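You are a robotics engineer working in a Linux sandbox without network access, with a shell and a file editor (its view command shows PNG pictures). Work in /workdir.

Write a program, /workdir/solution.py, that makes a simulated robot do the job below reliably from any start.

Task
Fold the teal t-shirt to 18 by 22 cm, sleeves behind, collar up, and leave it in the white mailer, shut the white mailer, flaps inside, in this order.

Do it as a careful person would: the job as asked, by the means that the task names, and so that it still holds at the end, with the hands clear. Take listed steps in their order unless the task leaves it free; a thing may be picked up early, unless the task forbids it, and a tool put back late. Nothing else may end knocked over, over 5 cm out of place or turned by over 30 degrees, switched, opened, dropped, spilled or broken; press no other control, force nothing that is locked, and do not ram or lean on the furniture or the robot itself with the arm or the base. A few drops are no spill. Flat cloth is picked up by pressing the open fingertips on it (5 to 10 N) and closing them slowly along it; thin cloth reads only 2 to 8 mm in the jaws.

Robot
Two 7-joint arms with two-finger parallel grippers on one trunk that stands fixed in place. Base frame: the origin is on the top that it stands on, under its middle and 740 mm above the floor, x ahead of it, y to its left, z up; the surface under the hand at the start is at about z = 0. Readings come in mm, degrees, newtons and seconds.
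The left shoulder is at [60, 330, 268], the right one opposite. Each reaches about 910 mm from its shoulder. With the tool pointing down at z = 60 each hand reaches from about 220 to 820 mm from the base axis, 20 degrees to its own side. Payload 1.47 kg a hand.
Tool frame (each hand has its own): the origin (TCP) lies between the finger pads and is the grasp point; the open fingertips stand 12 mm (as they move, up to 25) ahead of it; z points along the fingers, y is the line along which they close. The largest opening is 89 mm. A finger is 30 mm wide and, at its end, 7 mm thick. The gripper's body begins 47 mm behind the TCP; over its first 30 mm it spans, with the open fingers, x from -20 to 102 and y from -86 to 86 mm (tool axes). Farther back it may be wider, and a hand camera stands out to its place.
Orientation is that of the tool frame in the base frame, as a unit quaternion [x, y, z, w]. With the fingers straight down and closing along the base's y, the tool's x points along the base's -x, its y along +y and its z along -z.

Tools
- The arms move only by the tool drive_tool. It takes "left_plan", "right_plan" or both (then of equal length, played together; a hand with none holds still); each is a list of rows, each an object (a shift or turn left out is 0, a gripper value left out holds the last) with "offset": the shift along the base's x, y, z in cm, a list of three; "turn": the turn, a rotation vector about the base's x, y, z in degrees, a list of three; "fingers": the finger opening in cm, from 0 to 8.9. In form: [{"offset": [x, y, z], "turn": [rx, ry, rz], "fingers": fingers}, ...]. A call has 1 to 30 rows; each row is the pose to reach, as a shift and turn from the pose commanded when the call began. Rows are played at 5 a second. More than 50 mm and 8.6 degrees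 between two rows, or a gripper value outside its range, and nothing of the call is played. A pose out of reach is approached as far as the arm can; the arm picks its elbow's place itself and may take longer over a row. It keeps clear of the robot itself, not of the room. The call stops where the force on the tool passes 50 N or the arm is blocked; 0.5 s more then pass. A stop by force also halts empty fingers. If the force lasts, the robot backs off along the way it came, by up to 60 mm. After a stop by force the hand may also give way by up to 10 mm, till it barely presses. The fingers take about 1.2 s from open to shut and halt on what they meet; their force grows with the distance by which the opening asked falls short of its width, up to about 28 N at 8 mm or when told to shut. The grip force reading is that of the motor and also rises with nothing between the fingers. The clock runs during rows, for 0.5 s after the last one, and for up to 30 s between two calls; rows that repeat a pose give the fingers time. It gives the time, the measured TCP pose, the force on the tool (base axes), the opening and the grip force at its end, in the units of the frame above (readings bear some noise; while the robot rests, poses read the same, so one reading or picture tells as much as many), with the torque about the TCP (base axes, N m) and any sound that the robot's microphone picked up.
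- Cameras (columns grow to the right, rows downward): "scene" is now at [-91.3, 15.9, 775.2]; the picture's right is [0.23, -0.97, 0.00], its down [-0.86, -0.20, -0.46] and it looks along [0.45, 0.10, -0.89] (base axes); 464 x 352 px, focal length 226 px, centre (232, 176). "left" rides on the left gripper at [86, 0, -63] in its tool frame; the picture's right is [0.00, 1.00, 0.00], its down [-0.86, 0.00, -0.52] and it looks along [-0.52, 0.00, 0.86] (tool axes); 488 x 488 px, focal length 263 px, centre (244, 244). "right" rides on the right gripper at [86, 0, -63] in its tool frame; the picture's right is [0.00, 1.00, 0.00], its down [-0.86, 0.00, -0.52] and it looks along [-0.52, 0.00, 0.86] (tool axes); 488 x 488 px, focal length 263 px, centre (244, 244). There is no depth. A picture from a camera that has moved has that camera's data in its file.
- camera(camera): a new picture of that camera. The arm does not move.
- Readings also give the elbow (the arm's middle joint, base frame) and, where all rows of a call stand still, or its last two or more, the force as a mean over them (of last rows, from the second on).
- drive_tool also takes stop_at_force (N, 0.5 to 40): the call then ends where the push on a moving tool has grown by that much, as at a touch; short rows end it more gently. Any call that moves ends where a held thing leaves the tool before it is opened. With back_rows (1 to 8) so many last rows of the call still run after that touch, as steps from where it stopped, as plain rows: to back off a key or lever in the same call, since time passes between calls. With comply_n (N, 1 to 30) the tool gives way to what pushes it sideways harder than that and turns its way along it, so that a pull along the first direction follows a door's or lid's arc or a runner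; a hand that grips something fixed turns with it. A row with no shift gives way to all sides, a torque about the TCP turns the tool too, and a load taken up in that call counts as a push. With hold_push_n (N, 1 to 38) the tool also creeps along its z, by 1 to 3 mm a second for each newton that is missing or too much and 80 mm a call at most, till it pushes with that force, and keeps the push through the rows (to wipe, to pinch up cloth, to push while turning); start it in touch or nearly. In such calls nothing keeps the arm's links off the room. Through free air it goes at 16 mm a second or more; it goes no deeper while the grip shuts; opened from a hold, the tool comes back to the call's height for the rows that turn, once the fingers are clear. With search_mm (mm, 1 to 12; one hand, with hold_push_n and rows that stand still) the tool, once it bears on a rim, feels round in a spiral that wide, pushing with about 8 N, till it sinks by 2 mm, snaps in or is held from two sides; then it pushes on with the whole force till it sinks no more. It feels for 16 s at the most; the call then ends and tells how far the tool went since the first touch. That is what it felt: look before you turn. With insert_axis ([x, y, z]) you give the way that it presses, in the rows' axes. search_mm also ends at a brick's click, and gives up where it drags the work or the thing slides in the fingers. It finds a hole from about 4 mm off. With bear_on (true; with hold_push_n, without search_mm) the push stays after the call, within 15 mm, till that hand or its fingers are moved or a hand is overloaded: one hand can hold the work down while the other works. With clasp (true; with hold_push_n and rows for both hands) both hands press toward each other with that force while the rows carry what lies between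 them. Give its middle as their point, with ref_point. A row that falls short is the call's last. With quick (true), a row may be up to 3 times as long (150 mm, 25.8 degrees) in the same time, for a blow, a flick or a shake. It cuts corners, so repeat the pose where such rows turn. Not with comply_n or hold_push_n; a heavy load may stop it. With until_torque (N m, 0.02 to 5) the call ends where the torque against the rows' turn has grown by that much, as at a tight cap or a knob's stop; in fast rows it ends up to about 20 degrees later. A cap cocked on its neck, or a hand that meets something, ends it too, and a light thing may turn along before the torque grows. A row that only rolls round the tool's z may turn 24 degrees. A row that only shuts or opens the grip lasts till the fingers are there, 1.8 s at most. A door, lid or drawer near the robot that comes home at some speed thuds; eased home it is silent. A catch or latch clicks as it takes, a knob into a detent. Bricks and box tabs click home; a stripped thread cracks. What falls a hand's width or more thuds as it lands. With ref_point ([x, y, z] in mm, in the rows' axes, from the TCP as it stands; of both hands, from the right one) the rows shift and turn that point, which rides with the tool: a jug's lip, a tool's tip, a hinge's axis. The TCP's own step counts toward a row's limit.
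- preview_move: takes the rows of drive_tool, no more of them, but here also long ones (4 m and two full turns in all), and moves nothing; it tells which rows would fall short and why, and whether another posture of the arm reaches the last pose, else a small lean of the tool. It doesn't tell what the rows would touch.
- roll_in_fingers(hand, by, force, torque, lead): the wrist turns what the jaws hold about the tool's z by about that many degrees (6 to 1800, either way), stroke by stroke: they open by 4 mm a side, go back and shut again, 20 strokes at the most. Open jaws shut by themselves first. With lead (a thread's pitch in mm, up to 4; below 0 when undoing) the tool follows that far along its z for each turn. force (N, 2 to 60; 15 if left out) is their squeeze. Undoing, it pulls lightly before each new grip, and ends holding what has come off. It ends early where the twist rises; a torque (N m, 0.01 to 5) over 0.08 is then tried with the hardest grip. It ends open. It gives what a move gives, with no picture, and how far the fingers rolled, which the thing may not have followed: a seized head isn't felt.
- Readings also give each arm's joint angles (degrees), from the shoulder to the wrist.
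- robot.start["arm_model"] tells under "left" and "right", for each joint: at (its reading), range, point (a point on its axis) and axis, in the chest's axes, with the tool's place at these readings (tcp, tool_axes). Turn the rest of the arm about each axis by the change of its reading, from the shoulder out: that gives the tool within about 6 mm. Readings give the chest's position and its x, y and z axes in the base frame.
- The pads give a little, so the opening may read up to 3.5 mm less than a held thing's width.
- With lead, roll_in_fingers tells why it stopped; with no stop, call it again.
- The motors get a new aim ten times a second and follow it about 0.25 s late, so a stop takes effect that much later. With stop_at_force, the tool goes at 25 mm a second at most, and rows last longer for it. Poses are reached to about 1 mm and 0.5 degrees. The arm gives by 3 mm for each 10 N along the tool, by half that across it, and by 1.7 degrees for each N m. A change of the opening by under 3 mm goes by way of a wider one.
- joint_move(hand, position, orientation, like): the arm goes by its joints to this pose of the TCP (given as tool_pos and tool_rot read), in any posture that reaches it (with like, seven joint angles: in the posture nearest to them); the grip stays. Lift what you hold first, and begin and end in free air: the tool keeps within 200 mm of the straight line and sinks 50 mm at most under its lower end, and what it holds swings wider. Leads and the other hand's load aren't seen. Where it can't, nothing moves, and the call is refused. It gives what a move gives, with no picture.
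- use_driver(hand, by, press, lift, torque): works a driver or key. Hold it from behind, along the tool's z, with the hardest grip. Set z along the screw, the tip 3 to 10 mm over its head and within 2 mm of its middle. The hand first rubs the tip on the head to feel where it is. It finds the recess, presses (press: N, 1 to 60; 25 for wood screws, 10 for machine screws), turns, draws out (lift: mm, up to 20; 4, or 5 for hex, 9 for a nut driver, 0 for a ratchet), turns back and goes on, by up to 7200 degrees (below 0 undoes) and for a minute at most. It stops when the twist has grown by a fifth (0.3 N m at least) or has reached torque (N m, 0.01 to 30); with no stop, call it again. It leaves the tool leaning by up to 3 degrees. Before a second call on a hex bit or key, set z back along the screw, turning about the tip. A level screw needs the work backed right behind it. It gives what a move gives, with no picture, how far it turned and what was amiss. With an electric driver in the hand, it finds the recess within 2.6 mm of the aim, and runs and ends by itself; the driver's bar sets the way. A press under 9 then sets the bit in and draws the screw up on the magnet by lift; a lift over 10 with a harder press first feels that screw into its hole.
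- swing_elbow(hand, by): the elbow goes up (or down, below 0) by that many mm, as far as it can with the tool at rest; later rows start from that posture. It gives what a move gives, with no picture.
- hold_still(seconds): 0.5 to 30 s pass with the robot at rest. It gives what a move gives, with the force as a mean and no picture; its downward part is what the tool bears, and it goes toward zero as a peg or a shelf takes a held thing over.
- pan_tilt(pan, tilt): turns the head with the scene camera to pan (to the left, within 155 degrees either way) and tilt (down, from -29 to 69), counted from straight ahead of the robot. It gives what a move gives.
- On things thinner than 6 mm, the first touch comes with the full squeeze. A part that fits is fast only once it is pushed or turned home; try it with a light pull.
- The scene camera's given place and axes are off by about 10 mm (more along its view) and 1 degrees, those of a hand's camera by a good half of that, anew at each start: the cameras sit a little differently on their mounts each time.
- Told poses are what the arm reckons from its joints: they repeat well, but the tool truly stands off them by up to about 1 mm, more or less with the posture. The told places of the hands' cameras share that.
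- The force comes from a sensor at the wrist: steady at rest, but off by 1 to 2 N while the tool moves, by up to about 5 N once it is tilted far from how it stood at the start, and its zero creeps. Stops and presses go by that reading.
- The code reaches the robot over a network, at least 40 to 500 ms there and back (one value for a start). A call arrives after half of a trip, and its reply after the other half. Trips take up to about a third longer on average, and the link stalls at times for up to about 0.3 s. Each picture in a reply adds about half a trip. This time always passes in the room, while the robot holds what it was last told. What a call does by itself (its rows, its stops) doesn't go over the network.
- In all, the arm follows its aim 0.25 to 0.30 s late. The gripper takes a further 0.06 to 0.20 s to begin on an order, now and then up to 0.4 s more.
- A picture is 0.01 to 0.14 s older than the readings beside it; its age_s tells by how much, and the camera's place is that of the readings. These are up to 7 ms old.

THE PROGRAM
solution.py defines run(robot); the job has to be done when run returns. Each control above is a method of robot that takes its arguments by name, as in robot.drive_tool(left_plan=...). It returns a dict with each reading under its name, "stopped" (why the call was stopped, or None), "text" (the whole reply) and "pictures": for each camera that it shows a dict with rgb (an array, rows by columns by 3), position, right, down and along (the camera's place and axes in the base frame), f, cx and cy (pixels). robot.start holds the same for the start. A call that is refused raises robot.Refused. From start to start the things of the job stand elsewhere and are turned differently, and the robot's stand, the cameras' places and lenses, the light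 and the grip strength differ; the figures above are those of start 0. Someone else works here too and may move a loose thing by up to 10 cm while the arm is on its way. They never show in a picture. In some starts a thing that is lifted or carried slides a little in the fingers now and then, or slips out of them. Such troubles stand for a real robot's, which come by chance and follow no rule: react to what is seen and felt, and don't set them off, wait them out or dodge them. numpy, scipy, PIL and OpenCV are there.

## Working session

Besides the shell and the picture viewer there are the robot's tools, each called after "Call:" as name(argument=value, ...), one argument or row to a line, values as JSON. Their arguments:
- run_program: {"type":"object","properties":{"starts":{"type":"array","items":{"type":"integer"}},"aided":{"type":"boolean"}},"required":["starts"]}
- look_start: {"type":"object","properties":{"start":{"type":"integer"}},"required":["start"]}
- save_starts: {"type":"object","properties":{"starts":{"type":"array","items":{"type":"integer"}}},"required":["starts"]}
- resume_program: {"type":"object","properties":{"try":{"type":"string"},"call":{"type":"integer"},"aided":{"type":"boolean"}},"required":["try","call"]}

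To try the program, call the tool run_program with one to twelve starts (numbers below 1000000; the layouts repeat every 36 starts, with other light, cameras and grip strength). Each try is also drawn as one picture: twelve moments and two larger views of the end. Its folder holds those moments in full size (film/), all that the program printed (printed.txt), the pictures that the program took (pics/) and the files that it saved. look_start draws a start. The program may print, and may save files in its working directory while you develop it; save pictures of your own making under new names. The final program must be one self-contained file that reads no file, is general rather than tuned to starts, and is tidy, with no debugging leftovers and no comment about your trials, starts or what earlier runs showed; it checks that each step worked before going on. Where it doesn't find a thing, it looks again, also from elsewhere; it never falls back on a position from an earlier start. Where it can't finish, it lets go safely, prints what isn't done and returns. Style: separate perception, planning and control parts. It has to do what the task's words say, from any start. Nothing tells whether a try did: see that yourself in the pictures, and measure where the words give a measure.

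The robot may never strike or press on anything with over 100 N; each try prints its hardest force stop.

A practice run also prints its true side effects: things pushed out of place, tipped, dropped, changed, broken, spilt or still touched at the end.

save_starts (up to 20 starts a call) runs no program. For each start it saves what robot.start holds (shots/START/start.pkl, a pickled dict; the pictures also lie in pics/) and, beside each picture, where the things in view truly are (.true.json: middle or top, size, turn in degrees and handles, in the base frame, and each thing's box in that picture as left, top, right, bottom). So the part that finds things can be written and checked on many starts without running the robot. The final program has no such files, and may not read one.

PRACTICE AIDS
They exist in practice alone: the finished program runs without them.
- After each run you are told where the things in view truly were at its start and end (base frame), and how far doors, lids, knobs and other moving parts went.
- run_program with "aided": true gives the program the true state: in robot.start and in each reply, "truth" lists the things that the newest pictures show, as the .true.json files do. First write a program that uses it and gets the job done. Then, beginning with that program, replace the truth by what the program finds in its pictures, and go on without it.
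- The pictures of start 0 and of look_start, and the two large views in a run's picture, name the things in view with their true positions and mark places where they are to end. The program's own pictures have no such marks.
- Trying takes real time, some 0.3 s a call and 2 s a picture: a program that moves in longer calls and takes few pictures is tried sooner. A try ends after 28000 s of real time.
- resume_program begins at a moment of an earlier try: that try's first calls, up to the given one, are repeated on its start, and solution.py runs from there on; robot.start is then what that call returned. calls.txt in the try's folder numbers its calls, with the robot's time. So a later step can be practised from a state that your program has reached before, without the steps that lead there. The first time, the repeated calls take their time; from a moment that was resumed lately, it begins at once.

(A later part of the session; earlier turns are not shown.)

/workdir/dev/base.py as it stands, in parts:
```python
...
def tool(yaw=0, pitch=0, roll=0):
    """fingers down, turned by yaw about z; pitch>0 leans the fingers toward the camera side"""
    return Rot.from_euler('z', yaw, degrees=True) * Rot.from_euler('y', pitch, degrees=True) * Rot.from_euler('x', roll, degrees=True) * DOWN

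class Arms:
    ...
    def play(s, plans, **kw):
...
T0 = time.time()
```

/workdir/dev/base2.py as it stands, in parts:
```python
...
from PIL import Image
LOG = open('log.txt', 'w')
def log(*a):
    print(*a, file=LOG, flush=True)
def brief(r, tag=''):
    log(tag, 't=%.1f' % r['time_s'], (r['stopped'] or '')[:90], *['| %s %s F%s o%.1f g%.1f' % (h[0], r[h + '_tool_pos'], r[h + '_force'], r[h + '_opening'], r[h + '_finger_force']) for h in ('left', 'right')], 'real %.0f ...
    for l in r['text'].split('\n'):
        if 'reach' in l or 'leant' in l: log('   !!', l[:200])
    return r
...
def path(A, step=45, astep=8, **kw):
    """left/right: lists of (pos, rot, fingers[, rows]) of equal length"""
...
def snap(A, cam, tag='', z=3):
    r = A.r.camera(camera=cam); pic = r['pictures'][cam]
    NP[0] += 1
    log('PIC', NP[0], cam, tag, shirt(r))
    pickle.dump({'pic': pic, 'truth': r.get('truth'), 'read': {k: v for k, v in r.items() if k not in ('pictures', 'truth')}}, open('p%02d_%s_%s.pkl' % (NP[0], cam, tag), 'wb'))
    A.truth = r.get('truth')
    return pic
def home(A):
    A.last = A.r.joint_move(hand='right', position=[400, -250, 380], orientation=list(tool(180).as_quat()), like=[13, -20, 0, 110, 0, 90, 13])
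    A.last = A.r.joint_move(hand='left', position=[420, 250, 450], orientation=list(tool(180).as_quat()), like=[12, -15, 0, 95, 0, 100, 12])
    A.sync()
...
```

View /workdir/pics/m.png

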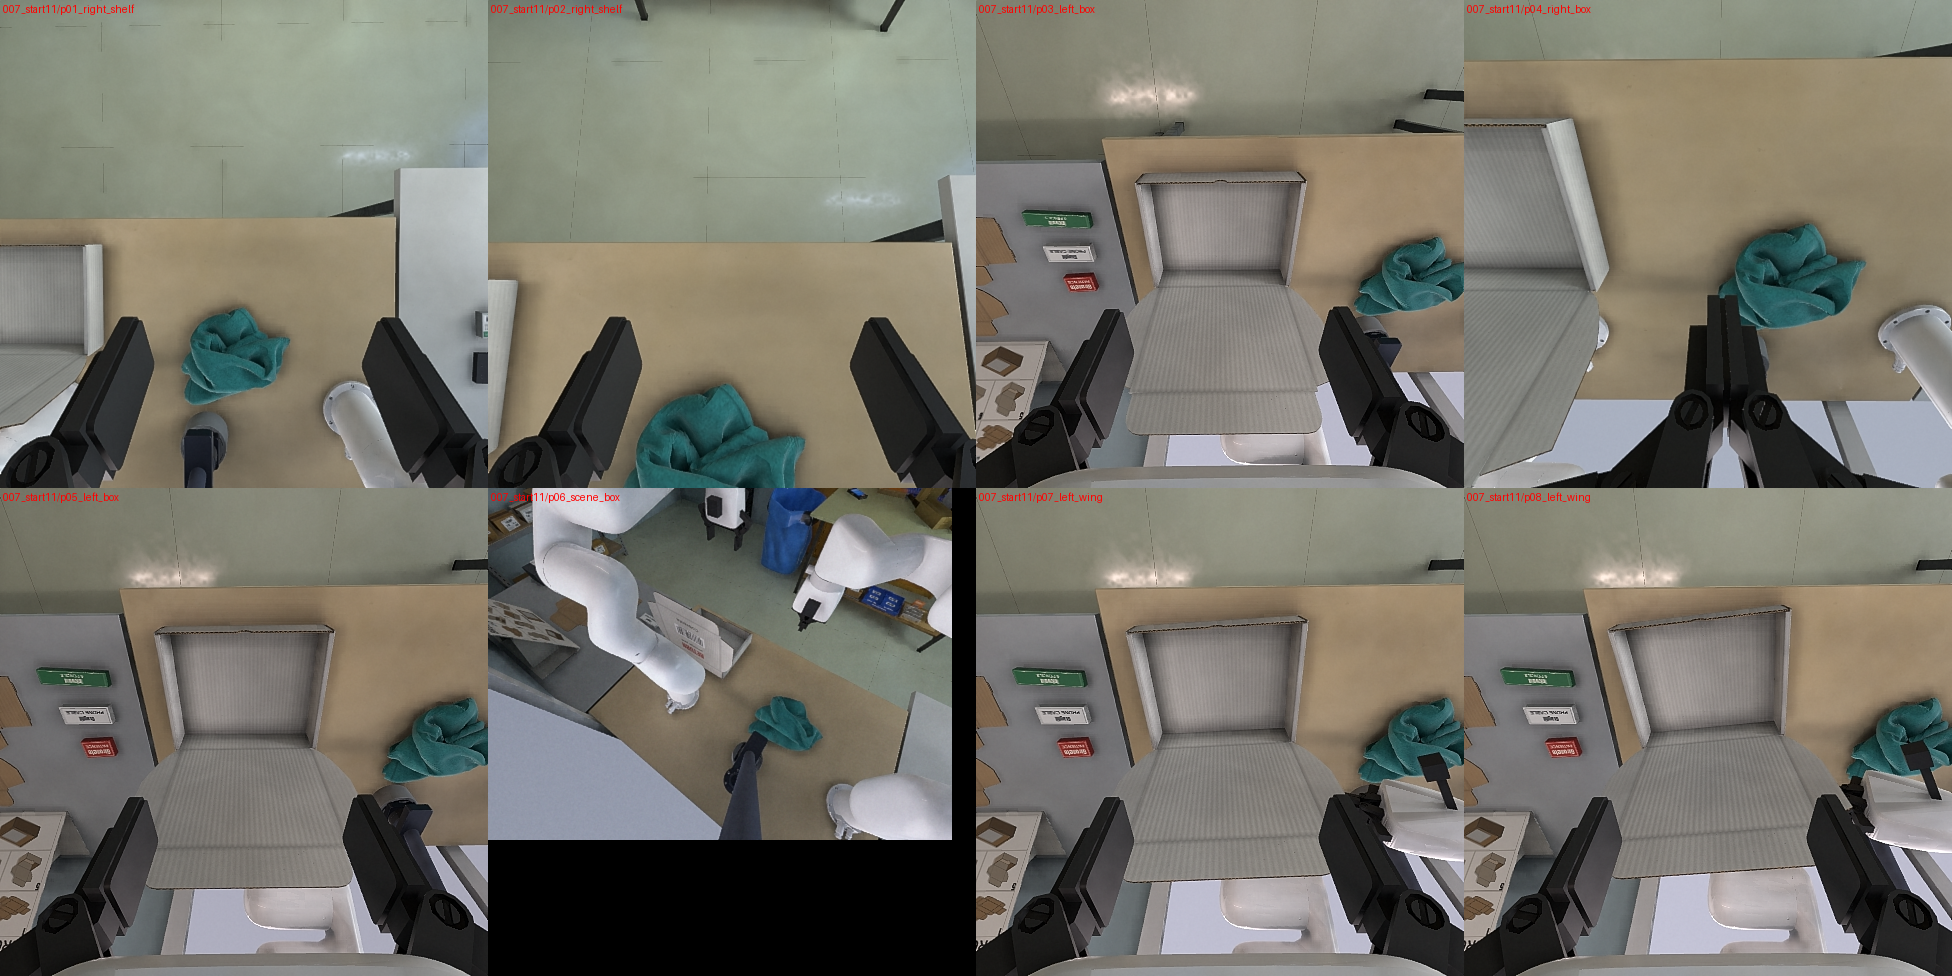

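```bash
cd /workdir; cat > dev/util.py <<'EOF'
import numpy as np, cv2, pickle, json
from PIL import Image, ImageDraw
def project(pic, P):
    d = np.asarray(P, float) - np.array(pic['position'])
    z = d @ np.array(pic['along'])
    return np.stack([pic['cx'] + pic['f'] * (d @ np.array(pic['right'])) / z, pic['cy'] + pic['f'] * (d @ np.array(pic['down'])) / z], -1)
def rect(pic, o, a, b, na, nb, s=1.0):
    i, j = np.meshgrid(np.arange(int(na*s))/s, np.arange(int(nb*s))/s, indexing='ij')
    P = np.array(o, float) + i[..., None] * np.array(a, float) + j[..., None] * np.array(b, float)
    uv = project(pic, P).astype(np.float32) - 0.5
    return cv2.remap(pic['rgb'], uv[..., 0], uv[..., 1], cv2.INTER_CUBIC)
def loadpic(png):
    p = json.load(open(png[:-4] + '.json')); p['rgb'] = np.array(Image.open(png).convert('RGB')); return p
def grid(im, s, step=50, o=(0, 0), sg=(1,1)):
    im = Image.fromarray(im); d = ImageDraw.Draw(im)
    for k in range(0, int(im.height / s), step):
        d.line([(0, k * s), (12, k * s)], fill=(255, 0, 0)); d.text((2, k * s), str(o[0] + sg[0]*k), fill=(255, 255, 0))
        for m in range(0, int(im.width / s), step): d.ellipse([m*s-1,k*s-1,m*s+1,k*s+1],fill=(255,0,0))
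    for k in range(0, int(im.width / s), step):
        d.text((k * s, 2), str(o[1] + sg[1]*k), fill=(255, 255, 0))
    return np.array(im)
EOF
python3 - <<'EOF'
import sys; sys.path.insert(0,'dev')
from util import *
p=loadpic('runs/004_start6/pics/009_left.png')
a=grid(rect(p,[206,180,350],[0,0,-1],[0,1,0],350,400,2),2,50,(350,-200),(-1,1))
p=pickle.load(open('runs/007_start11/p03_left_box.pkl','rb'))['pic']
b=grid(rect(p,[206,180,350],[0,0,-1],[0,1,0],350,400,2),2,50,(350,-200),(-1,1))
Image.fromarray(np.hstack([a,b])).save('pics/m.png')
p=pickle.load(open('runs/007_start11/p01_right_shelf.pkl','rb'))['pic']
a=grid(rect(p,[600,300,0],[-1,0,0],[0,-1,0],700,850,1),1,50,(600,300),(-1,-1))
Image.fromarray(a).save('pics/m2.png')
EOF
```

```text
(no output)
```

View /workdir/pics/m.png

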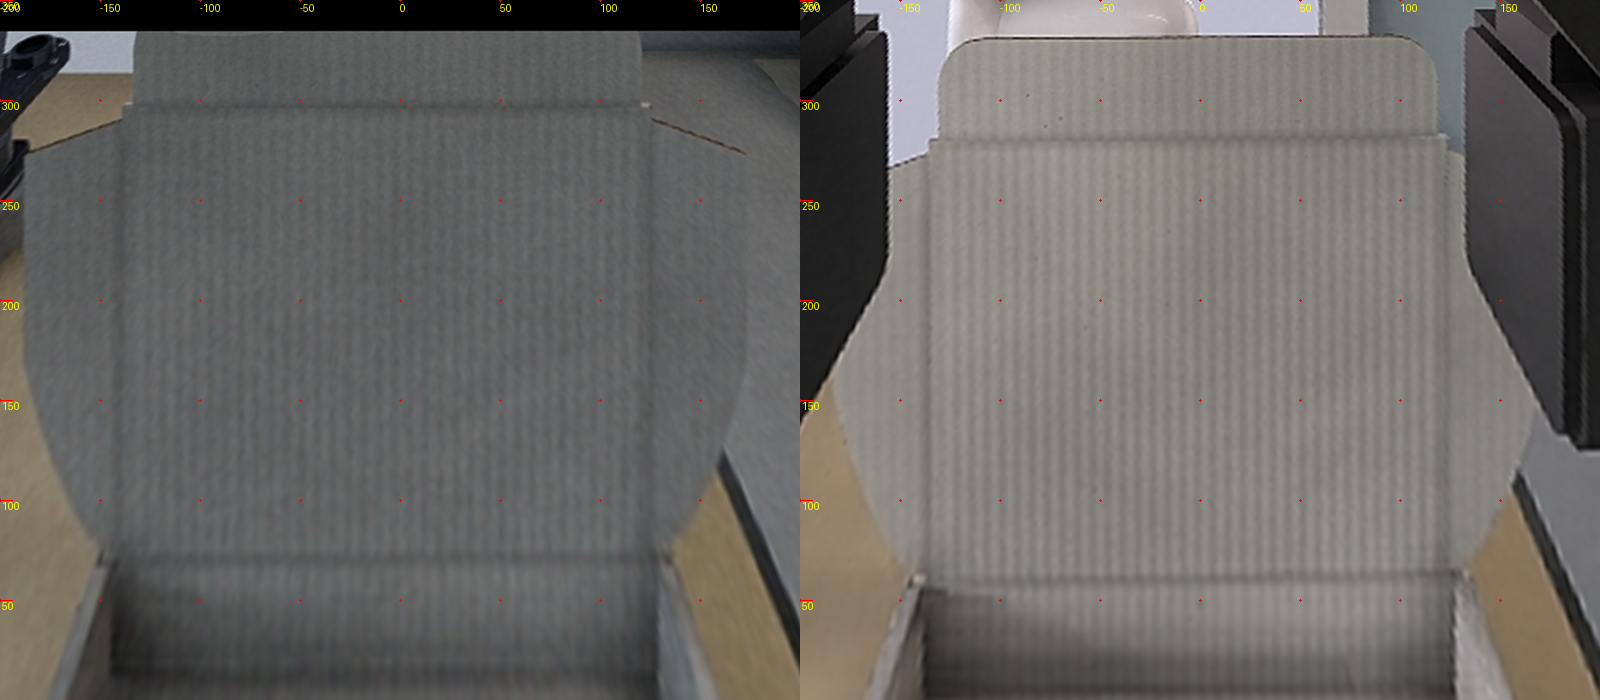

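View /workdir/pics/m2.png

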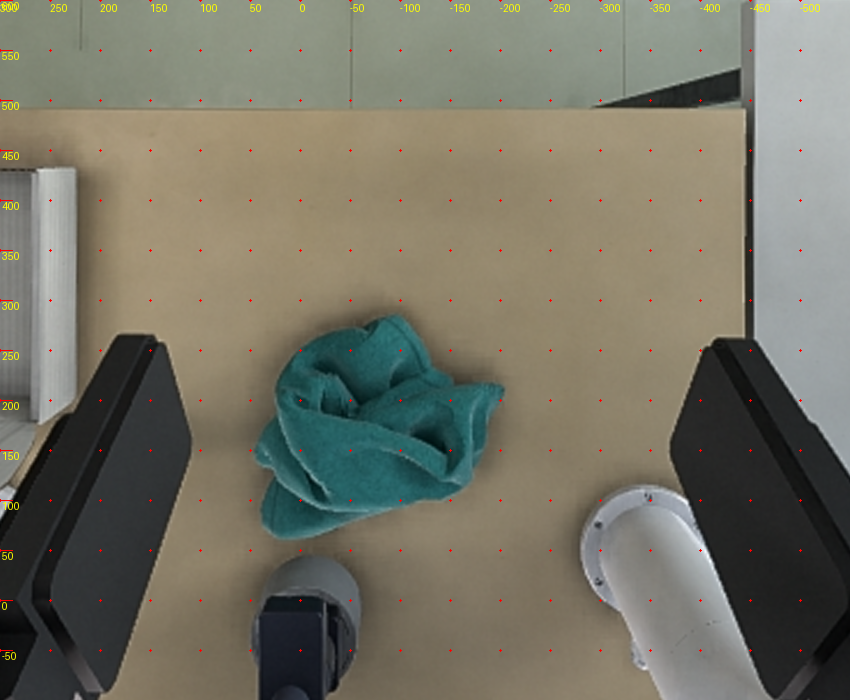

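```bash
cd /workdir; python3 - <<'EOF'
s=open('dev/base2.py').read()
s=s.replace("""'real %.0f' % (time.time() - T0))
""","""'real %.0f' % (time.time() - T0))
    REC.append({k: v for k, v in r.items() if k not in ('pictures', 'truth')}); pickle.dump(REC, open('rec.pkl', 'wb'))
""").replace("LOG = open","REC = []\nLOG = open")
s+='''
def frame(z, x):
    z = np.array(z, float); z /= np.linalg.norm(z); x = np.array(x, float); x = x - z * (x @ z); x /= np.linalg.norm(x)
    return Rot.from_matrix(np.c_[x, np.cross(z, x), z])
def parts(A):
    T = {t['name'].replace('white mailer', '').strip(): t for t in A.truth}
    log('   ', {k: T[k]['now'] for k in ('lid', 'tuck flap', 'left lid wing', 'right lid wing') if k in T}, (T['']['centre'], T['']['yaw'], T[''].get('tilt')) if '' in T else None)
    return T
def which(robot):
    f = robot.start['pictures']['scene']['f']
    return {226.2: 0, 194.1: 1, 238.8: 2, 217.0: 3, 186.9: 4, 191.2: 5, 178.8: 6, 196.9: 7, 200.3: 8, 176.9: 9, 230.5: 10, 203.9: 11}[round(f, 1)]
'''
open('dev/base2.py','w').write(s)
EOF
cat > dev/e5.py <<'EOF'
class Box:
    def __init__(s, c, yaw):
        a = np.radians(yaw - 90); s.c = np.array([c[0], c[1], 0.]); s.X = np.array([np.cos(a), np.sin(a), 0]); s.Y = np.array([-np.sin(a), np.cos(a), 0]); s.Z = np.array([0, 0, 1.])
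        s.h = s.c - 114 * s.X + 60 * s.Z
    def ax(s, phi):
        a = np.radians(phi); return np.sin(a) * s.X + np.cos(a) * s.Z, np.cos(a) * s.X - np.sin(a) * s.Z
    def p(s, phi, S, Y, N):
        u, n = s.ax(phi); return s.h + S * u + Y * s.Y + N * n
    def v(s, phi, S, Y, N):
        u, n = s.ax(phi); return S * u + Y * s.Y + N * n
def tq(r): log('      T', r['left_ft_torque'], r['right_ft_torque'], 'elb', r['left_elbow'], r['right_elbow'])
def sweep(A, B, h, phi, end, look):
    sg = 1 if h == 'left' else -1
    R = frame(B.v(phi, -0.45, -sg * 0.85, 0.2), B.v(phi, 1, 0, 0))
    def at(th, rad=36):
        a = np.radians(th)
        return B.p(phi, 165, sg * (132 + rad * np.cos(a) + 3 * np.sin(a) * 0), rad * np.sin(a) - 9) - R.apply([0, 0, 24])
    brief(path(A, **{h: [(at(-40, 70) + [0, 0, 60], R, 0), (at(-30, 45), R)]}), 'to wing')
    for th0, th1 in ((0, 45), (45, 90), (90, end)):
        tq(brief(A.play({h: [(at(t), R, None) for t in np.linspace(th0, th1, 5)]}), 'wing %d' % th1)); look()
    brief(path(A, step=25, **{h: [(at(20, 90), R)]}), 'back'); look()
def run(robot):
    k = which(robot)
    A = Arms(robot); home(A); B = Box((320, 380), 90)
    robot.pan_tilt(pan=38, tilt=55)
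    def look(cams=('scene',)):
        for c in cams: snap(A, c, 'm'); parts(A)
    def rgrip(phi, S=222, Y=-128, dn=0.3): return B.p(phi, S, Y, 0), frame(B.v(phi, -dn, 1, 0), B.v(phi, 1, 0, 0))
    S0, Y0_ = (222, -128) if k != 10 else (245, -118)
    p, R = rgrip(0, S0, Y0_)
    brief(path(A, right=[(p - R.apply([0, 0, 120]), R, 40)], left=[([400, 600, 400], tool(-180))]))
    tq(brief(path(A, step=30, right=[(p, R), (None, None, 0)]), 'grip'))
    for a, b in ((0, 15), (15, 45)):
        tq(brief(A.play({'right': [rgrip(t, S0, Y0_) + (None,) for t in np.arange(a + 5, b + 1, 5)]}), 'lid')); look()
    if k == 8:
        brief(path(A, right=[(None, None, 60)])); look()
        robot.hold_still(seconds=5); look()
        brief(path(A, right=[(A.pos['right'] - A.rot['right'].apply([0, 0, 100]),)])); look()
        return
    if k == 10:
        for a, b in ((0, 40), (40, 80), (80, 130)):
            rows = []
            for t in np.arange(a + 5, b + 1, 5):
                q = Rot.from_rotvec(B.Y * np.radians(t)); c = B.p(45, 224, 0, 0); p, R = rgrip(45, S0, Y0_)
                rows.append((c + q.apply(p - c), q * R, None))
            tq(brief(A.play({'right': rows}), 'tuck')); look()
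        brief(path(A, right=[(None, None, 30)])); look()
        brief(path(A, right=[(A.pos['right'] - A.rot['right'].apply([0, 0, 100]),)])); look()
        robot.hold_still(seconds=10); look()
        return
    sweep(A, B, 'left', 45, 130 if k == 6 else 155, lambda: look(('right',)))
    robot.hold_still(seconds=10); look(('right', 'scene'))
EOF
cat dev/base.py dev/base2.py dev/e5.py > solution.py; python3 -m py_compile solution.py
```

```text
(no output)
```

Call:
run_program(
  starts=[6,8,10,11],
  aided=true,
)

```text
start 6: the program ran to its end; ended at 47 s after 21 calls; force stops 0; side effects: return box lid is still touched; return box flap is still touched; return box left dust is still touched; picture: runs/008_start6/film.png
truly, at the start (base frame, mm): white mailer inside top [316.0, 380.0, 3.0], turned 90.0 degrees; teal t-shirt middle [178.0, -54.0, 26.0], its own corners (two of the hem, then the upper outer ends) [[160.0, -46.0, 1.0], [194.0, -105.0, 1.0], [216.0, -141.0, 5.0], [112.0, 19.0, 1.0]], the middle of its top edge [178.0, -169.0, 1.0], 24% lying open; white mailer middle [320.0, 380.0, 2.0], turned 90.0 degrees; white mailer tuck flap middle [206.0, 380.0, 310.0], turned to 0.0 degrees (shut 90.0, open 0.0); white mailer lid middle [206.0, 380.0, 172.0], turned to -0.0 degrees (shut 90.0, open 0.0); white mailer right wall top middle [320.0, 520.0, 60.0], turned to 89.6 degrees (shut 90.0, open 0.0); white mailer front wall middle [434.0, 380.0, 30.0], turned to 90.0 degrees (shut 90.0, open 0.0); white mailer right inner wall middle [320.0, 516.0, 31.0], turned to 89.7 degrees (shut 90.0, open 0.0); white mailer right outer wall middle [320.0, 523.0, 31.0], turned to 89.5 degrees (shut 90.0, open 0.0); white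 mailer left lid wing middle [206.0, 226.0, 180.0], turned to -0.0 degrees (shut 90.0, open 0.0); white mailer left wall top middle [320.0, 240.0, 60.0], turned to 89.6 degrees (shut 90.0, open 0.0); white mailer back wall middle [206.0, 380.0, 31.0], turned to 90.0 degrees (shut 90.0, open 0.0); white mailer left inner wall middle [320.0, 244.0, 31.0], turned to 89.7 degrees (shut 90.0, open 0.0); white mailer left outer wall middle [320.0, 236.0, 31.0], turned to 89.5 degrees (shut 90.0, open 0.0); pencil tin middle [345.0, 710.0, 8.0], turned 86.0 degrees; cable box middle [265.0, 710.0, 9.0], turned 90.0 degrees
truly, at the end (base frame, mm): white mailer inside top [317.0, 385.0, 6.0], turned 88.0 degrees; teal t-shirt middle [178.0, -54.0, 26.0], its own corners (two of the hem, then the upper outer ends) [[160.0, -46.0, 1.0], [194.0, -105.0, 1.0], [216.0, -141.0, 5.0], [112.0, 19.0, 1.0]], the middle of its top edge [178.0, -169.0, 1.0], 24% lying open; white mailer middle [321.0, 385.0, 4.0], turned 88.0 degrees; white mailer right lid wing middle [300.0, 537.0, 148.0], turned to 4.5 degrees (shut 90.0, open 0.0); white mailer left lid wing middle [289.0, 229.0, 143.0], turned to 1.6 degrees (shut 90.0, open 0.0); white mailer tuck flap middle [386.0, 378.0, 238.0], turned to -0.4 degrees (shut 90.0, open 0.0); white mailer right wall top middle [325.0, 524.0, 64.0], turned to 94.8 degrees (shut 90.0, open 0.0); white mailer right outer wall middle [325.0, 528.0, 36.0], turned to 89.6 degrees (shut 90.0, open 0.0); white mailer left wall top middle [317.0, 243.0, 60.0], turned to 89.6 degrees (shut 90.0, open 0.0); white mailer right inner wall middle [325.0, 520.0, 35.0], turned to 84.4 degrees (shut 90.0, open 0.0); white mailer lid middle [288.0, 383.0, 141.0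], turned to 44.3 degrees (shut 90.0, open 0.0); pencil tin middle [345.0, 710.0, 8.0], turned 86.0 degrees; white mailer left inner wall middle [317.0, 248.0, 31.0], turned to 89.7 degrees (shut 90.0, open 0.0); white mailer left outer wall middle [316.0, 241.0, 31.0], turned to 89.5 degrees (shut 90.0, open 0.0); cable box middle [265.0, 710.0, 9.0], turned 90.0 degrees; white mailer front wall middle [435.0, 381.0, 33.0], turned to 89.9 degrees (shut 90.0, open 0.0)
truly, parts that move: white mailer tuck flap turns from 90 (shut) to 0 (open) degrees: 0 at the start, -5.5 to 0.4 on the way, -0.4 at the end; white mailer lid turns from 90 (shut) to 0 (open) degrees: -0 at the start, -0 to 51.1 on the way, 44.3 at the end; white mailer right wall top turns from 90 (shut) to 0 (open) degrees: 89.6 at the start, 89.6 to 95.3 on the way, 94.8 at the end; white mailer front wall turns from 90 (shut) to 0 (open) degrees: 90 at the start, 89.9 to 90 on the way, 89.9 at the end; white mailer right inner wall turns from 90 (shut) to 0 (open) degrees: 89.7 at the start, 84 to 89.7 on the way, 84.4 at the end; white mailer right outer wall turns from 90 (shut) to 0 (open) degrees: 89.5 at the start, 89.5 to 89.7 on the way, 89.6 at the end; white mailer left lid wing turns from 90 (shut) to 0 (open) degrees: -0 at the start, -0 to 2.8 on the way, 1.6 at the end; white mailer left wall top turns from 90 (shut) to 0 (open) degrees: 89.6 at the start, 89.6 to 89.6 on the way, 89.6 at the end

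start 8: the program ran to its end; ended at 31 s after 15 calls; force stops 0; side effects: none; picture: runs/008_start8/film.png
truly, at the start (base frame, mm): white mailer inside top [316.0, 380.0, 3.0], turned 90.0 degrees; teal t-shirt middle [178.0, -54.0, 26.0], its own corners (two of the hem, then the upper outer ends) [[160.0, -46.0, 1.0], [194.0, -105.0, 1.0], [216.0, -141.0, 5.0], [112.0, 19.0, 1.0]], the middle of its top edge [178.0, -169.0, 1.0], 24% lying open; white mailer middle [320.0, 380.0, 2.0], turned 90.0 degrees; white mailer tuck flap middle [206.0, 380.0, 310.0], turned to 0.0 degrees (shut 90.0, open 0.0); white mailer right wall top middle [320.0, 520.0, 60.0], turned to 89.6 degrees (shut 90.0, open 0.0); white mailer lid middle [206.0, 380.0, 172.0], turned to -0.0 degrees (shut 90.0, open 0.0); white mailer front wall middle [434.0, 380.0, 30.0], turned to 90.0 degrees (shut 90.0, open 0.0); white mailer right inner wall middle [320.0, 516.0, 31.0], turned to 89.7 degrees (shut 90.0, open 0.0); white mailer right outer wall middle [320.0, 524.0, 31.0], turned to 89.5 degrees (shut 90.0, open 0.0); white mailer left wall top middle [320.0, 240.0, 60.0], turned to 89.6 degrees (shut 90.0, open 0.0); white mailer left front ear middle [381.0, 240.0, 29.0], turned to 89.8 degrees (shut 90.0, open 0.0); white mailer left lid wing middle [206.0, 226.0, 180.0], turned to -0.0 degrees (shut 90.0, open 0.0); white mailer left outer wall middle [320.0, 236.0, 31.0], turned to 89.5 degrees (shut 90.0, open 0.0); white mailer left inner wall middle [320.0, 244.0, 31.0], turned to 89.7 degrees (shut 90.0, open 0.0); white mailer back wall middle [206.0, 380.0, 31.0], turned to 90.0 degrees (shut 90.0, open 0.0); pencil tin middle [345.0, 710.0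, 8.0], turned 86.0 degrees
truly, at the end (base frame, mm): white mailer inside top [337.0, 349.0, 3.0], turned 98.0 degrees; teal t-shirt middle [178.0, -54.0, 26.0], its own corners (two of the hem, then the upper outer ends) [[160.0, -46.0, 1.0], [194.0, -105.0, 1.0], [216.0, -141.0, 5.0], [112.0, 19.0, 1.0]], the middle of its top edge [178.0, -169.0, 1.0], 24% lying open; white mailer middle [341.0, 349.0, 2.0], turned 98.0 degrees; white mailer left lid wing middle [296.0, 187.0, 171.0], turned to 0.4 degrees (shut 90.0, open 0.0); white mailer left wall top middle [361.0, 211.0, 60.0], turned to 89.6 degrees (shut 90.0, open 0.0); white mailer tuck flap middle [322.0, 347.0, 292.0], turned to 0.5 degrees (shut 90.0, open 0.0); white mailer left outer wall middle [361.0, 207.0, 31.0], turned to 89.5 degrees (shut 90.0, open 0.0); white mailer left inner wall middle [360.0, 214.0, 31.0], turned to 89.7 degrees (shut 90.0, open 0.0); white mailer left front ear middle [422.0, 220.0, 29.0], turned to 89.8 degrees (shut 90.0, open 0.0); white mailer lid middle [270.0, 339.0, 164.0], turned to 20.8 degrees (shut 90.0, open 0.0); white mailer right lid wing middle [251.0, 492.0, 171.0], turned to 0.0 degrees (shut 90.0, open 0.0); white mailer front wall middle [453.0, 366.0, 30.0], turned to 89.9 degrees (shut 90.0, open 0.0); white mailer back wall middle [228.0, 333.0, 31.0], turned to 91.1 degrees (shut 90.0, open 0.0); white mailer right wall top middle [320.0, 488.0, 60.0], turned to 89.6 degrees (shut 90.0, open 0.0); white mailer right front ear middle [381.0, 497.0, 29.0], turned to 89.8 degrees (shut 90.0, open 0.0); white mailer right outer wall middle [320.0, 491.0, 31.0], turned to 89.5 degrees (shut 90.0, open 0.0)
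truly, parts that move: white mailer tuck flap turns from 90 (shut) to 0 (open) degrees: 0 at the start, 0 to 0.5 on the way, 0.5 at the end; white mailer right wall top turns from 90 (shut) to 0 (open) degrees: 89.6 at the start, 89.5 to 89.6 on the way, 89.6 at the end; white mailer lid turns from 90 (shut) to 0 (open) degrees: -0 at the start, -0.2 to 43.6 on the way, 20.8 at the end; white mailer front wall turns from 90 (shut) to 0 (open) degrees: 90 at the start, 89.9 to 90 on the way, 89.9 at the end; white mailer right inner wall turns from 90 (shut) to 0 (open) degrees: 89.7 at the start, 89.7 to 89.7 on the way, 89.7 at the end; white mailer right outer wall turns from 90 (shut) to 0 (open) degrees: 89.5 at the start, 89.5 to 89.5 on the way, 89.5 at the end; white mailer left wall top turns from 90 (shut) to 0 (open) degrees: 89.6 at the start, 89.6 to 89.6 on the way, 89.6 at the end; white mailer left front ear turns from 90 (shut) to 0 (open) degrees: 89.8 at the start, 89.8 to 89.8 on the way, 89.8 at the end

start 10: the program ran to its end; ended at 50 s after 21 calls; force stops 0; side effects: none; picture: runs/008_start10/film.png
truly, at the start (base frame, mm): white mailer inside top [316.0, 380.0, 3.0], turned 90.0 degrees; teal t-shirt middle [178.0, -54.0, 26.0], its own corners (two of the hem, then the upper outer ends) [[160.0, -46.0, 1.0], [194.0, -105.0, 1.0], [216.0, -141.0, 5.0], [112.0, 19.0, 1.0]], the middle of its top edge [178.0, -169.0, 1.0], 24% lying open; white mailer middle [320.0, 380.0, 2.0], turned 90.0 degrees; white mailer tuck flap middle [206.0, 380.0, 310.0], turned to 0.0 degrees (shut 90.0, open 0.0); white mailer right wall top middle [320.0, 520.0, 60.0], turned to 89.6 degrees (shut 90.0, open 0.0); white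 mailer lid middle [206.0, 380.0, 172.0], turned to -0.0 degrees (shut 90.0, open 0.0); white mailer left lid wing middle [206.0, 226.0, 180.0], turned to -0.0 degrees (shut 90.0, open 0.0); white mailer right inner wall middle [320.0, 516.0, 31.0], turned to 89.7 degrees (shut 90.0, open 0.0); white mailer right outer wall middle [320.0, 524.0, 31.0], turned to 89.5 degrees (shut 90.0, open 0.0); white mailer left wall top middle [320.0, 240.0, 60.0], turned to 89.6 degrees (shut 90.0, open 0.0); white mailer front wall middle [434.0, 380.0, 30.0], turned to 90.0 degrees (shut 90.0, open 0.0); white mailer left outer wall middle [320.0, 236.0, 31.0], turned to 89.5 degrees (shut 90.0, open 0.0); white mailer left inner wall middle [320.0, 244.0, 31.0], turned to 89.7 degrees (shut 90.0, open 0.0); white mailer back wall middle [206.0, 380.0, 31.0], turned to 90.0 degrees (shut 90.0, open 0.0); pencil tin middle [345.0, 710.0, 8.0], turned 86.0 degrees; cable box middle [265.0, 710.0, 9.0], turned 90.0 degrees
truly, at the end (base frame, mm): white mailer inside top [259.0, 379.0, 3.0], turned 85.0 degrees; teal t-shirt middle [178.0, -54.0, 26.0], its own corners (two of the hem, then the upper outer ends) [[160.0, -46.0, 1.0], [194.0, -105.0, 1.0], [216.0, -141.0, 5.0], [112.0, 19.0, 1.0]], the middle of its top edge [178.0, -169.0, 1.0], 24% lying open; white mailer middle [263.0, 378.0, 2.0], turned 85.0 degrees; white mailer left wall top middle [251.0, 238.0, 60.0], turned to 89.6 degrees (shut 90.0, open 0.0); white mailer left lid wing middle [186.0, 230.0, 170.0], turned to 0.0 degrees (shut 90.0, open 0.0); white mailer left outer wall middle [251.0, 235.0, 31.0], turned to 89.5 degrees (shut 90.0, open 0.0); white mailer left inner wall middle [252.0, 242.0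, 31.0], turned to 89.7 degrees (shut 90.0, open 0.0); white mailer tuck flap middle [266.0, 378.0, 269.0], turned to 57.2 degrees (shut 90.0, open 0.0); white mailer front wall middle [376.0, 369.0, 30.0], turned to 89.9 degrees (shut 90.0, open 0.0); white mailer lid middle [195.0, 384.0, 162.0], turned to 23.3 degrees (shut 90.0, open 0.0); white mailer right lid wing middle [211.0, 537.0, 170.0], turned to 0.0 degrees (shut 90.0, open 0.0); white mailer back wall middle [149.0, 387.0, 31.0], turned to 90.7 degrees (shut 90.0, open 0.0); white mailer right wall top middle [274.0, 518.0, 60.0], turned to 89.6 degrees (shut 90.0, open 0.0); white mailer right inner wall middle [273.0, 514.0, 31.0], turned to 89.7 degrees (shut 90.0, open 0.0); white mailer right outer wall middle [274.0, 521.0, 31.0], turned to 89.5 degrees (shut 90.0, open 0.0); pencil tin middle [345.0, 710.0, 8.0], turned 86.0 degrees
truly, parts that move: white mailer tuck flap turns from 90 (shut) to 0 (open) degrees: 0 at the start, 0 to 106.9 on the way, 57.2 at the end; white mailer right wall top turns from 90 (shut) to 0 (open) degrees: 89.6 at the start, 89.6 to 89.6 on the way, 89.6 at the end; white mailer lid turns from 90 (shut) to 0 (open) degrees: -0 at the start, -0.2 to 47.1 on the way, 23.3 at the end; white mailer left lid wing turns from 90 (shut) to 0 (open) degrees: -0 at the start, -0 to -0 on the way, 0 at the end; white mailer right inner wall turns from 90 (shut) to 0 (open) degrees: 89.7 at the start, 89.7 to 89.7 on the way, 89.7 at the end; white mailer right outer wall turns from 90 (shut) to 0 (open) degrees: 89.5 at the start, 89.5 to 89.5 on the way, 89.5 at the end; white mailer left wall top turns from 90 (shut) to 0 (open) degrees: 89.6 at the start, 89.6 to 89.6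 on the way, 89.6 at the end; white mailer front wall turns from 90 (shut) to 0 (open) degrees: 90 at the start, 89.9 to 90 on the way, 89.9 at the end

start 11: the program ran to its end; ended at 43 s after 21 calls; force stops 0; side effects: return box lid is still touched; return box flap is still touched; return box left dust is still touched; picture: runs/008_start11/film.png
truly, at the start (base frame, mm): white mailer inside top [316.0, 380.0, 3.0], turned 90.0 degrees; teal t-shirt middle [178.0, -54.0, 26.0], its own corners (two of the hem, then the upper outer ends) [[160.0, -46.0, 1.0], [194.0, -105.0, 1.0], [216.0, -141.0, 5.0], [112.0, 19.0, 1.0]], the middle of its top edge [178.0, -169.0, 1.0], 24% lying open; white mailer middle [320.0, 380.0, 2.0], turned 90.0 degrees; white mailer tuck flap middle [206.0, 380.0, 310.0], turned to 0.0 degrees (shut 90.0, open 0.0); white mailer lid middle [206.0, 380.0, 172.0], turned to -0.0 degrees (shut 90.0, open 0.0); white mailer right lid wing middle [206.0, 534.0, 180.0], turned to -0.0 degrees (shut 90.0, open 0.0); white mailer right wall top middle [320.0, 520.0, 60.0], turned to 89.6 degrees (shut 90.0, open 0.0); white mailer left lid wing middle [206.0, 226.0, 180.0], turned to -0.0 degrees (shut 90.0, open 0.0); white mailer right inner wall middle [320.0, 516.0, 31.0], turned to 89.7 degrees (shut 90.0, open 0.0); white mailer right outer wall middle [320.0, 523.0, 31.0], turned to 89.5 degrees (shut 90.0, open 0.0); white mailer front wall middle [434.0, 380.0, 30.0], turned to 90.0 degrees (shut 90.0, open 0.0); white mailer left wall top middle [320.0, 240.0, 60.0], turned to 89.6 degrees (shut 90.0, open 0.0); white mailer back wall middle [206.0, 380.0, 31.0], turned to 90.0 degrees (shut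 90.0, open 0.0); white mailer left outer wall middle [320.0, 236.0, 31.0], turned to 89.5 degrees (shut 90.0, open 0.0); white mailer left inner wall middle [320.0, 244.0, 31.0], turned to 89.7 degrees (shut 90.0, open 0.0); white mailer left back ear middle [259.0, 240.0, 29.0], turned to 89.8 degrees (shut 90.0, open 0.0)
truly, at the end (base frame, mm): white mailer inside top [317.0, 385.0, 6.0], turned 88.0 degrees; teal t-shirt middle [178.0, -54.0, 26.0], its own corners (two of the hem, then the upper outer ends) [[160.0, -46.0, 1.0], [194.0, -105.0, 1.0], [216.0, -141.0, 5.0], [112.0, 19.0, 1.0]], the middle of its top edge [178.0, -169.0, 1.0], 24% lying open; white mailer middle [321.0, 385.0, 4.0], turned 88.0 degrees; white mailer right lid wing middle [300.0, 537.0, 149.0], turned to 4.0 degrees (shut 90.0, open 0.0); white mailer left lid wing middle [289.0, 229.0, 144.0], turned to 1.6 degrees (shut 90.0, open 0.0); white mailer tuck flap middle [385.0, 378.0, 239.0], turned to -0.2 degrees (shut 90.0, open 0.0); white mailer right wall top middle [326.0, 524.0, 65.0], turned to 94.8 degrees (shut 90.0, open 0.0); white mailer right outer wall middle [326.0, 528.0, 36.0], turned to 89.6 degrees (shut 90.0, open 0.0); white mailer left wall top middle [317.0, 244.0, 60.0], turned to 89.6 degrees (shut 90.0, open 0.0); white mailer right inner wall middle [326.0, 521.0, 36.0], turned to 84.4 degrees (shut 90.0, open 0.0); white mailer lid middle [288.0, 383.0, 142.0], turned to 43.9 degrees (shut 90.0, open 0.0); white mailer right front ear middle [387.0, 523.0, 35.0], turned to 89.8 degrees (shut 90.0, open 0.0); pencil tin middle [345.0, 710.0, 8.0], turned 86.0 degrees; white mailer left inner wall middle [317.0, 248.0, 31.0], turned to 89.7 degrees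 (shut 90.0, open 0.0); white mailer left outer wall middle [317.0, 241.0, 31.0], turned to 89.5 degrees (shut 90.0, open 0.0); cable box middle [265.0, 710.0, 9.0], turned 90.0 degrees
truly, parts that move: white mailer tuck flap turns from 90 (shut) to 0 (open) degrees: 0 at the start, -4.4 to 0.7 on the way, -0.2 at the end; white mailer lid turns from 90 (shut) to 0 (open) degrees: -0 at the start, -0 to 50.6 on the way, 43.9 at the end; white mailer right lid wing turns from 90 (shut) to 0 (open) degrees: -0 at the start, -0 to 17.7 on the way, 4 at the end; white mailer right wall top turns from 90 (shut) to 0 (open) degrees: 89.6 at the start, 89.6 to 95.3 on the way, 94.8 at the end; white mailer left lid wing turns from 90 (shut) to 0 (open) degrees: -0 at the start, -0 to 2.9 on the way, 1.6 at the end; white mailer right inner wall turns from 90 (shut) to 0 (open) degrees: 89.7 at the start, 84 to 89.7 on the way, 84.4 at the end; white mailer right outer wall turns from 90 (shut) to 0 (open) degrees: 89.5 at the start, 89.5 to 89.7 on the way, 89.6 at the end; white mailer front wall turns from 90 (shut) to 0 (open) degrees: 90 at the start, 89.9 to 90 on the way, 89.9 at the end
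```

```bash
cd /workdir; for s in 6 8 10 11; do echo == $s; grep -v "PIC" runs/008_start$s/log.txt | sed 's/\.0\b//g; s/ real.*//; s/left lid//; s/right lid wing/R/' | cut -c1-170; done
```

```text
== 6
 t=13.4  | l [400.3, 600.2, 399.7] F[-0.4, -0.2, 0.3] o88.8 g0 | r [206.7, 136.9, 316.5] F[0, 0.1, 0.2] o39.6 g0
grip t=18.9  | l [400.4, 600.2, 399.6] F[0, -0.3, 0.2] o88.8 g0 | r [206.7, 251.8, 282.8] F[0.3, 0.3, 2] o2.6 g25.4
      T [0.04, 0.01, 0.01] [0.33, -0.03, 0.05] elb [63, 358, 563.9] [45, -173, 521]
lid t=20.3  | l [400.4, 600.2, 399.7] F[0.1, -0.2, -0.2] o88.8 g0.1 | r [263.1, 251.9, 275.5] F[-0.1, 1.2, 3.5] o3.3 g25.2
      T [0.02, 0.01, 0] [0.14, -0.06, 0.01] elb [62.2, 358, 563.9] [90.9, -141.1, 496]
    {'lid': 13.5, 'tuck flap': 0.4, ' wing': 0, 'R': -0} ([320, 380, 2], 90, 0)
lid t=22.6  | l [400.3, 600.2, 399.7] F[-0.1, -0.1, -0.3] o88.8 g0.1 | r [363.2, 251.7, 217.1] F[0.1, 1.1, 2.5] o2.6 g25.4
      T [0.01, -0.02, 0] [-0.02, 0.03, -0.04] elb [62.2, 358, 563.9] [198.8, -103, 400.8]
    {'lid': 43.9, 'tuck flap': 0.3, ' wing': 0, 'R': 0} ([318, 380, 2], 90, 0)
to wing t=26.8  | l [304.3, 572.3, 210.1] F[-1.6, -0.5, 0.3] o0 g23.1 | r [363.3, 251.6, 217] F[0.7, 0.7, 2.5] o3.3 g25.4
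wing 45 t=28.6  | l [336.8, 563.8, 180] F[-5.3, 7.5, 9] o0 g22.6 | r [365.7, 248.9, 214.8] F[2, -4.6, 0.2] o3.6 g25.5
      T [0.07, -0.17, 0.32] [-0.16, 0.5, -0.58] elb [230, 443.9, 484.1] [197, -103, 404]
    {'lid': 46.6, 'tuck flap': -1.3, ' wing': 0.7, 'R': 17.7} ([318, 375, 4], 88, 1)
wing 90 t=30.7  | l [343.2, 542.3, 172.4] F[-8.4, 12.9, 9.8] o0 g22.6 | r [369.2, 245.3, 214.1] F[4, -10.8, 0.1] o6.3 g27.4
      T [0.15, -0.13, 0.32] [-0.53, 0.54, -0.86] elb [226.9, 432.1, 492.8] [195.9, -104, 407]
    {'lid': 50.8, 'tuck flap': -4.8, ' wing': 2.8, 'R': 12.8} ([317, 366, 11], 85, 4)
wing 130 t=32.8  | l [338.4, 518.2, 177.6] F[-6.6, 11.6, 5.9] o0 g22.4 | r [368.7, 245.5, 214.3] F[3.3, -11.1, 0.1] o6.9 g28.1
      T [0.22, -0.16, 0.33] [-0.46, 0.43, -0.78] elb [215.8, 415, 506.8] [196, -104.1, 406]
    {'lid': 51, 'tuck flap': -5.5, ' wing': 2.3, 'R': 5.5} ([316, 365, 11], 85, 4)
back t=34.8  | l [342.3, 617.8, 172.9] F[-1.4, -0.5, 0.3] o0 g22.8 | r [363, 252, 217.2] F[0, 0.3, 1.7] o3.3 g25
    {'lid': 44.2, 'tuck flap': -0.4, ' wing': 1.6, 'R': 4.5} ([321, 385, 4], 88, 1)
    {'lid': 44.3, 'tuck flap': -0.4, ' wing': 1.6, 'R': 4.5} ([321, 385, 4], 88, 1)
    {'lid': 44.3, 'tuck flap': -0.4, ' wing': 1.6, 'R': 4.5} ([321, 385, 4], 88, 1)
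== 8
 t=12.7  | l [400, 600.3, 400.1] F[0.1, -0.3, -0.1] o88.7 g0 | r [205.5, 137.2, 316] F[-0.4, -0.4, 0.1] o40.3 g0
grip t=17  | l [399.8, 600.5, 400.1] F[-0.3, -0.4, -0.1] o88.7 g0.1 | r [205.4, 251.8, 281.6] F[-0.4, -0.5, 0.5] o2.9 g25.2
      T [0.06, -0.05, 0] [-0.07, -0.03, -0.12] elb [61, 357.1, 563.8] [47, -175.1, 521.9]
lid t=18.4  | l [399.9, 600.4, 400.2] F[-0.5, -0.1, 0.2] o88.7 g0 | r [262.7, 252.4, 274.8] F[-1.1, -0.5, 0.8] o3.2 g25.2
      T [0.02, -0.08, 0] [0.08, -0.23, -0.08] elb [61, 357.1, 563.8] [89, -139.9, 494.9]
    {'lid': 13.1, 'tuck flap': 0.3, ' wing': 0, 'R': -0} ([321, 380, 2], 90, 0)
lid t=20.7  | l [399.9, 600.4, 400.2] F[-0.1, 0, -0.1] o88.7 g0 | r [362.3, 252, 217.5] F[-0.7, 0.7, 1.5] o3.2 g25.2
      T [0, -0.02, 0] [-0.04, -0.15, -0.09] elb [61, 357.1, 563.8] [199.1, -104, 403]
    {'lid': 43.6, 'tuck flap': 0.5, ' wing': 0, 'R': 0} ([319, 380, 2], 90, 0)
 t=22.8  | l [399.9, 600.4, 400.1] F[-0.2, -0.1, 0.3] o88.7 g0.1 | r [362.7, 251.5, 217.1] F[-0.7, -0.1, 0.6] o59.9 g0.3
    {'lid': 35.4, 'tuck flap': 0.5, ' wing': 0, 'R': 0} ([323, 377, 2], 91, 0)
    {'lid': 35.4, 'tuck flap': 0.5, ' wing': 0, 'R': 0} ([323, 377, 2], 91, 0)
 t=30.6  | l [400, 600.2, 400] F[0, -0.3, 0.3] o88.7 g0.1 | r [382.4, 156.1, 237.1] F[-0.7, -0.1, 0.3] o59.9 g0
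    {'lid': 20.8, 'tuck flap': 0.5, ' wing': 0.4, 'R': 0} ([341, 349, 2], 98, 0)
== 10
 t=13.1  | l [400.2, 600.7, 400.3] F[0.5, -0.2, 0.2] o88.8 g0 | r [205.7, 147.8, 339.2] F[0.5, -0.4, -0.1] o39.9 g0.1
grip t=17.9  | l [400.1, 600.6, 400.3] F[0.2, -0.1, 0.5] o88.8 g0 | r [205, 262.5, 305.3] F[0.3, -0.6, 0.1] o2.7 g24.8
      T [0.02, 0.04, 0.01] [-0.08, 0.08, 0.07] elb [61, 356.9, 564] [70.1, -199.9, 535.9]
lid t=19.5  | l [400.1, 600.5, 400.4] F[0.5, -0.1, 0.5] o88.8 g0 | r [268.1, 262.6, 298.3] F[-0.2, -0.2, 3] o2.7 g25.5
      T [0.02, 0.07, 0] [-0.18, 0.07, 0.07] elb [61, 356.9, 564] [110.1, -163, 509]
    {'lid': 12.8, 'tuck flap': 1.4, ' wing': -0, 'R': -0} ([324, 380, 2], 90, 0)
lid t=22.5  | l [400.2, 600.5, 400.3] F[0.7, 0.1, 0.1] o88.8 g0 | r [379.6, 261.5, 234.9] F[2.1, -1.1, 3] o2.7 g24.4
      T [-0.02, 0.1, 0] [-0.03, 0.02, 0.06] elb [61, 356.9, 564] [217.9, -118.8, 406]
    {'lid': 43.4, 'tuck flap': 0.6, ' wing': 0, 'R': 0} ([321, 379, 2], 90, 0)
tuck t=25.8  | l [400.1, 600.6, 400.3] F[0.5, -0.2, 0.2] o88.8 g0 | r [386, 261.2, 219.7] F[3.3, -1, 0.5] o3.1 g25.3
      T [0.03, 0.08, 0] [0, -0.36, 0.03] elb [61, 356.9, 564] [255.9, -124, 356.1]
    {'lid': 47, 'tuck flap': 18, ' wing': 0, 'R': 0} ([250, 380, 37], 90, 18)
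tuck t=29.1  | l [400.1, 600.6, 400.3] F[0.4, 0, 0.4] o88.8 g0.1 | r [382.7, 262.2, 206.8] F[4, -1.3, 0.8] o3.1 g24.5
      T [0.01, 0.06, 0.01] [-0.02, -0.29, -0.03] elb [61, 356.9, 564] [284, -143.1, 327.1]
    {'lid': 46.7, 'tuck flap': 58.4, ' wing': 0, 'R': 0} ([250, 380, 37], 90, 18)
tuck t=32.8  | l [400.1, 600.6, 400.3] F[-0.2, -0.1, 0.3] o88.8 g0 | r [367.3, 261.9, 197] F[4.8, -0.8, 0.2] o3.6 g25
      T [0.01, -0.02, 0] [-0.1, -0.77, -0.11] elb [61, 356.9, 564] [326.1, -201, 300]
    {'lid': 46.4, ' wing': 0, 'R': 0} ([250, 380, 37], 90, 18)
 t=35.3  | l [400.1, 600.6, 400.3] F[0, -0.2, 0.5] o88.8 g0.1 | r [366.2, 262.1, 197.7] F[2.7, -1.5, 1.4] o30 g0.7
    {'lid': 44.6, ' wing': 0, 'R': 0} ([251, 381, 34], 89, 17)
 t=37.6 stopped in row 3 (right hand): the arm was blocked (forearm on something outside); the com | l [399.9, 600.7, 400.3] F[0.5, 0, 0] o88.8 g0 | r [365, 206.5, 190.9]
   !! the right forearm leant on something, up to 64 N
    {'lid': 23.3, 'tuck flap': 57.2, ' wing': 0, 'R': 0} ([263, 378, 2], 85, 0)
    {'lid': 23.3, 'tuck flap': 57.2, ' wing': 0, 'R': 0} ([263, 378, 2], 85, 0)
== 11
 t=12.9  | l [399.6, 600.1, 400.5] F[0.1, 0.1, -0.1] o88.7 g0 | r [207.3, 136.3, 317.1] F[0.3, 0.1, 0.8] o39.3 g0
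grip t=17.2  | l [399.5, 600.2, 400.4] F[0.5, 0.4, 0.2] o88.7 g0.1 | r [206.6, 251, 282.5] F[0.1, 0, 0.9] o2.7 g24.2
      T [-0.05, 0.08, 0] [-0.06, 0, 0.01] elb [59.8, 358.1, 564] [46, -174.1, 521]
lid t=18.4  | l [399.5, 600, 400.5] F[0.4, 0.2, 0.2] o88.7 g0.1 | r [263.8, 250.7, 275.3] F[0.4, -0.1, 3.9] o3.2 g23.9
      T [-0.03, 0.06, 0] [-0.4, -0.23, 0.13] elb [59.8, 358.1, 564] [89.1, -140, 495]
    {'lid': 13.4, 'tuck flap': 0.5, ' wing': 0, 'R': -0} ([322, 380, 2], 90, 0)
lid t=20.6  | l [399.5, 600, 400.5] F[0.4, 0.2, 0.2] o88.7 g0 | r [362.9, 251.3, 217.7] F[0.3, 0.6, 2.9] o3.2 g25
      T [-0.03, 0.05, 0] [-0.17, -0.05, 0.06] elb [59.8, 358.1, 564] [198.9, -104.1, 402]
    {'lid': 43.6, 'tuck flap': 0.6, ' wing': 0, 'R': 0} ([318, 380, 2], 90, 0)
to wing t=23.9  | l [304.3, 572.2, 210] F[0.3, 1.2, 0.6] o0 g18.1 | r [363.1, 251.2, 217.5] F[0.1, 1, 2.1] o3.2 g24.3
wing 45 t=25.6  | l [337.1, 563.1, 180.3] F[-2.7, 8.8, 8.7] o0 g17.6 | r [365.6, 248.2, 215.6] F[1.9, -5.1, 0.8] o4.1 g25.1
      T [-0.02, 0.01, -0.04] [-0.33, 0.45, -0.61] elb [230, 442, 485] [197, -104.9, 406]
    {'lid': 46.5, 'tuck flap': -1.3, ' wing': 1.1, 'R': 17.7} ([318, 374, 5], 88, 1)
wing 90 t=27.5  | l [343.5, 540.7, 172.8] F[-5.6, 13.8, 9] o0 g17.7 | r [369, 244.8, 215.4] F[4.1, -11.1, 1] o6.8 g26.9
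      T [0.04, 0.05, -0.02] [-0.68, 0.51, -0.78] elb [225.9, 430.1, 493.8] [197, -106.1, 408.1]
    {'lid': 50.6, 'tuck flap': -4.4, ' wing': 2.9, 'R': 12.9} ([317, 365, 12], 85, 4)
wing 155 t=29.5  | l [330.9, 513.6, 186.4] F[-1.4, 23.6, 4.9] o0 g17.3 | r [370.3, 240.2, 216.3] F[2.9, -21.5, 1.8] o4.4 g25.4
      T [0.24, -0.08, 0.21] [-0.52, 0.42, -0.42] elb [203.2, 406.8, 516.8] [199.2, -107, 407.9]
    {'lid': 46.9, 'tuck flap': -3.3, ' wing': 2.3, 'R': 9.1} ([323, 365, 6], 87, 2)
back t=31.4  | l [343, 617, 172.5] F[1.1, 0.7, 0.1] o0 g17.5 | r [362.7, 251.2, 217.9] F[0, -0.3, 2.3] o3.2 g23.9
    {'lid': 43.8, 'tuck flap': -0.2, ' wing': 1.6, 'R': 4} ([321, 385, 4], 88, 1)
    {'lid': 43.9, 'tuck flap': -0.2, ' wing': 1.6, 'R': 4} ([321, 385, 4], 88, 1)
    {'lid': 43.9, 'tuck flap': -0.2, ' wing': 1.6, 'R': 4} ([321, 385, 4], 88, 1)
```

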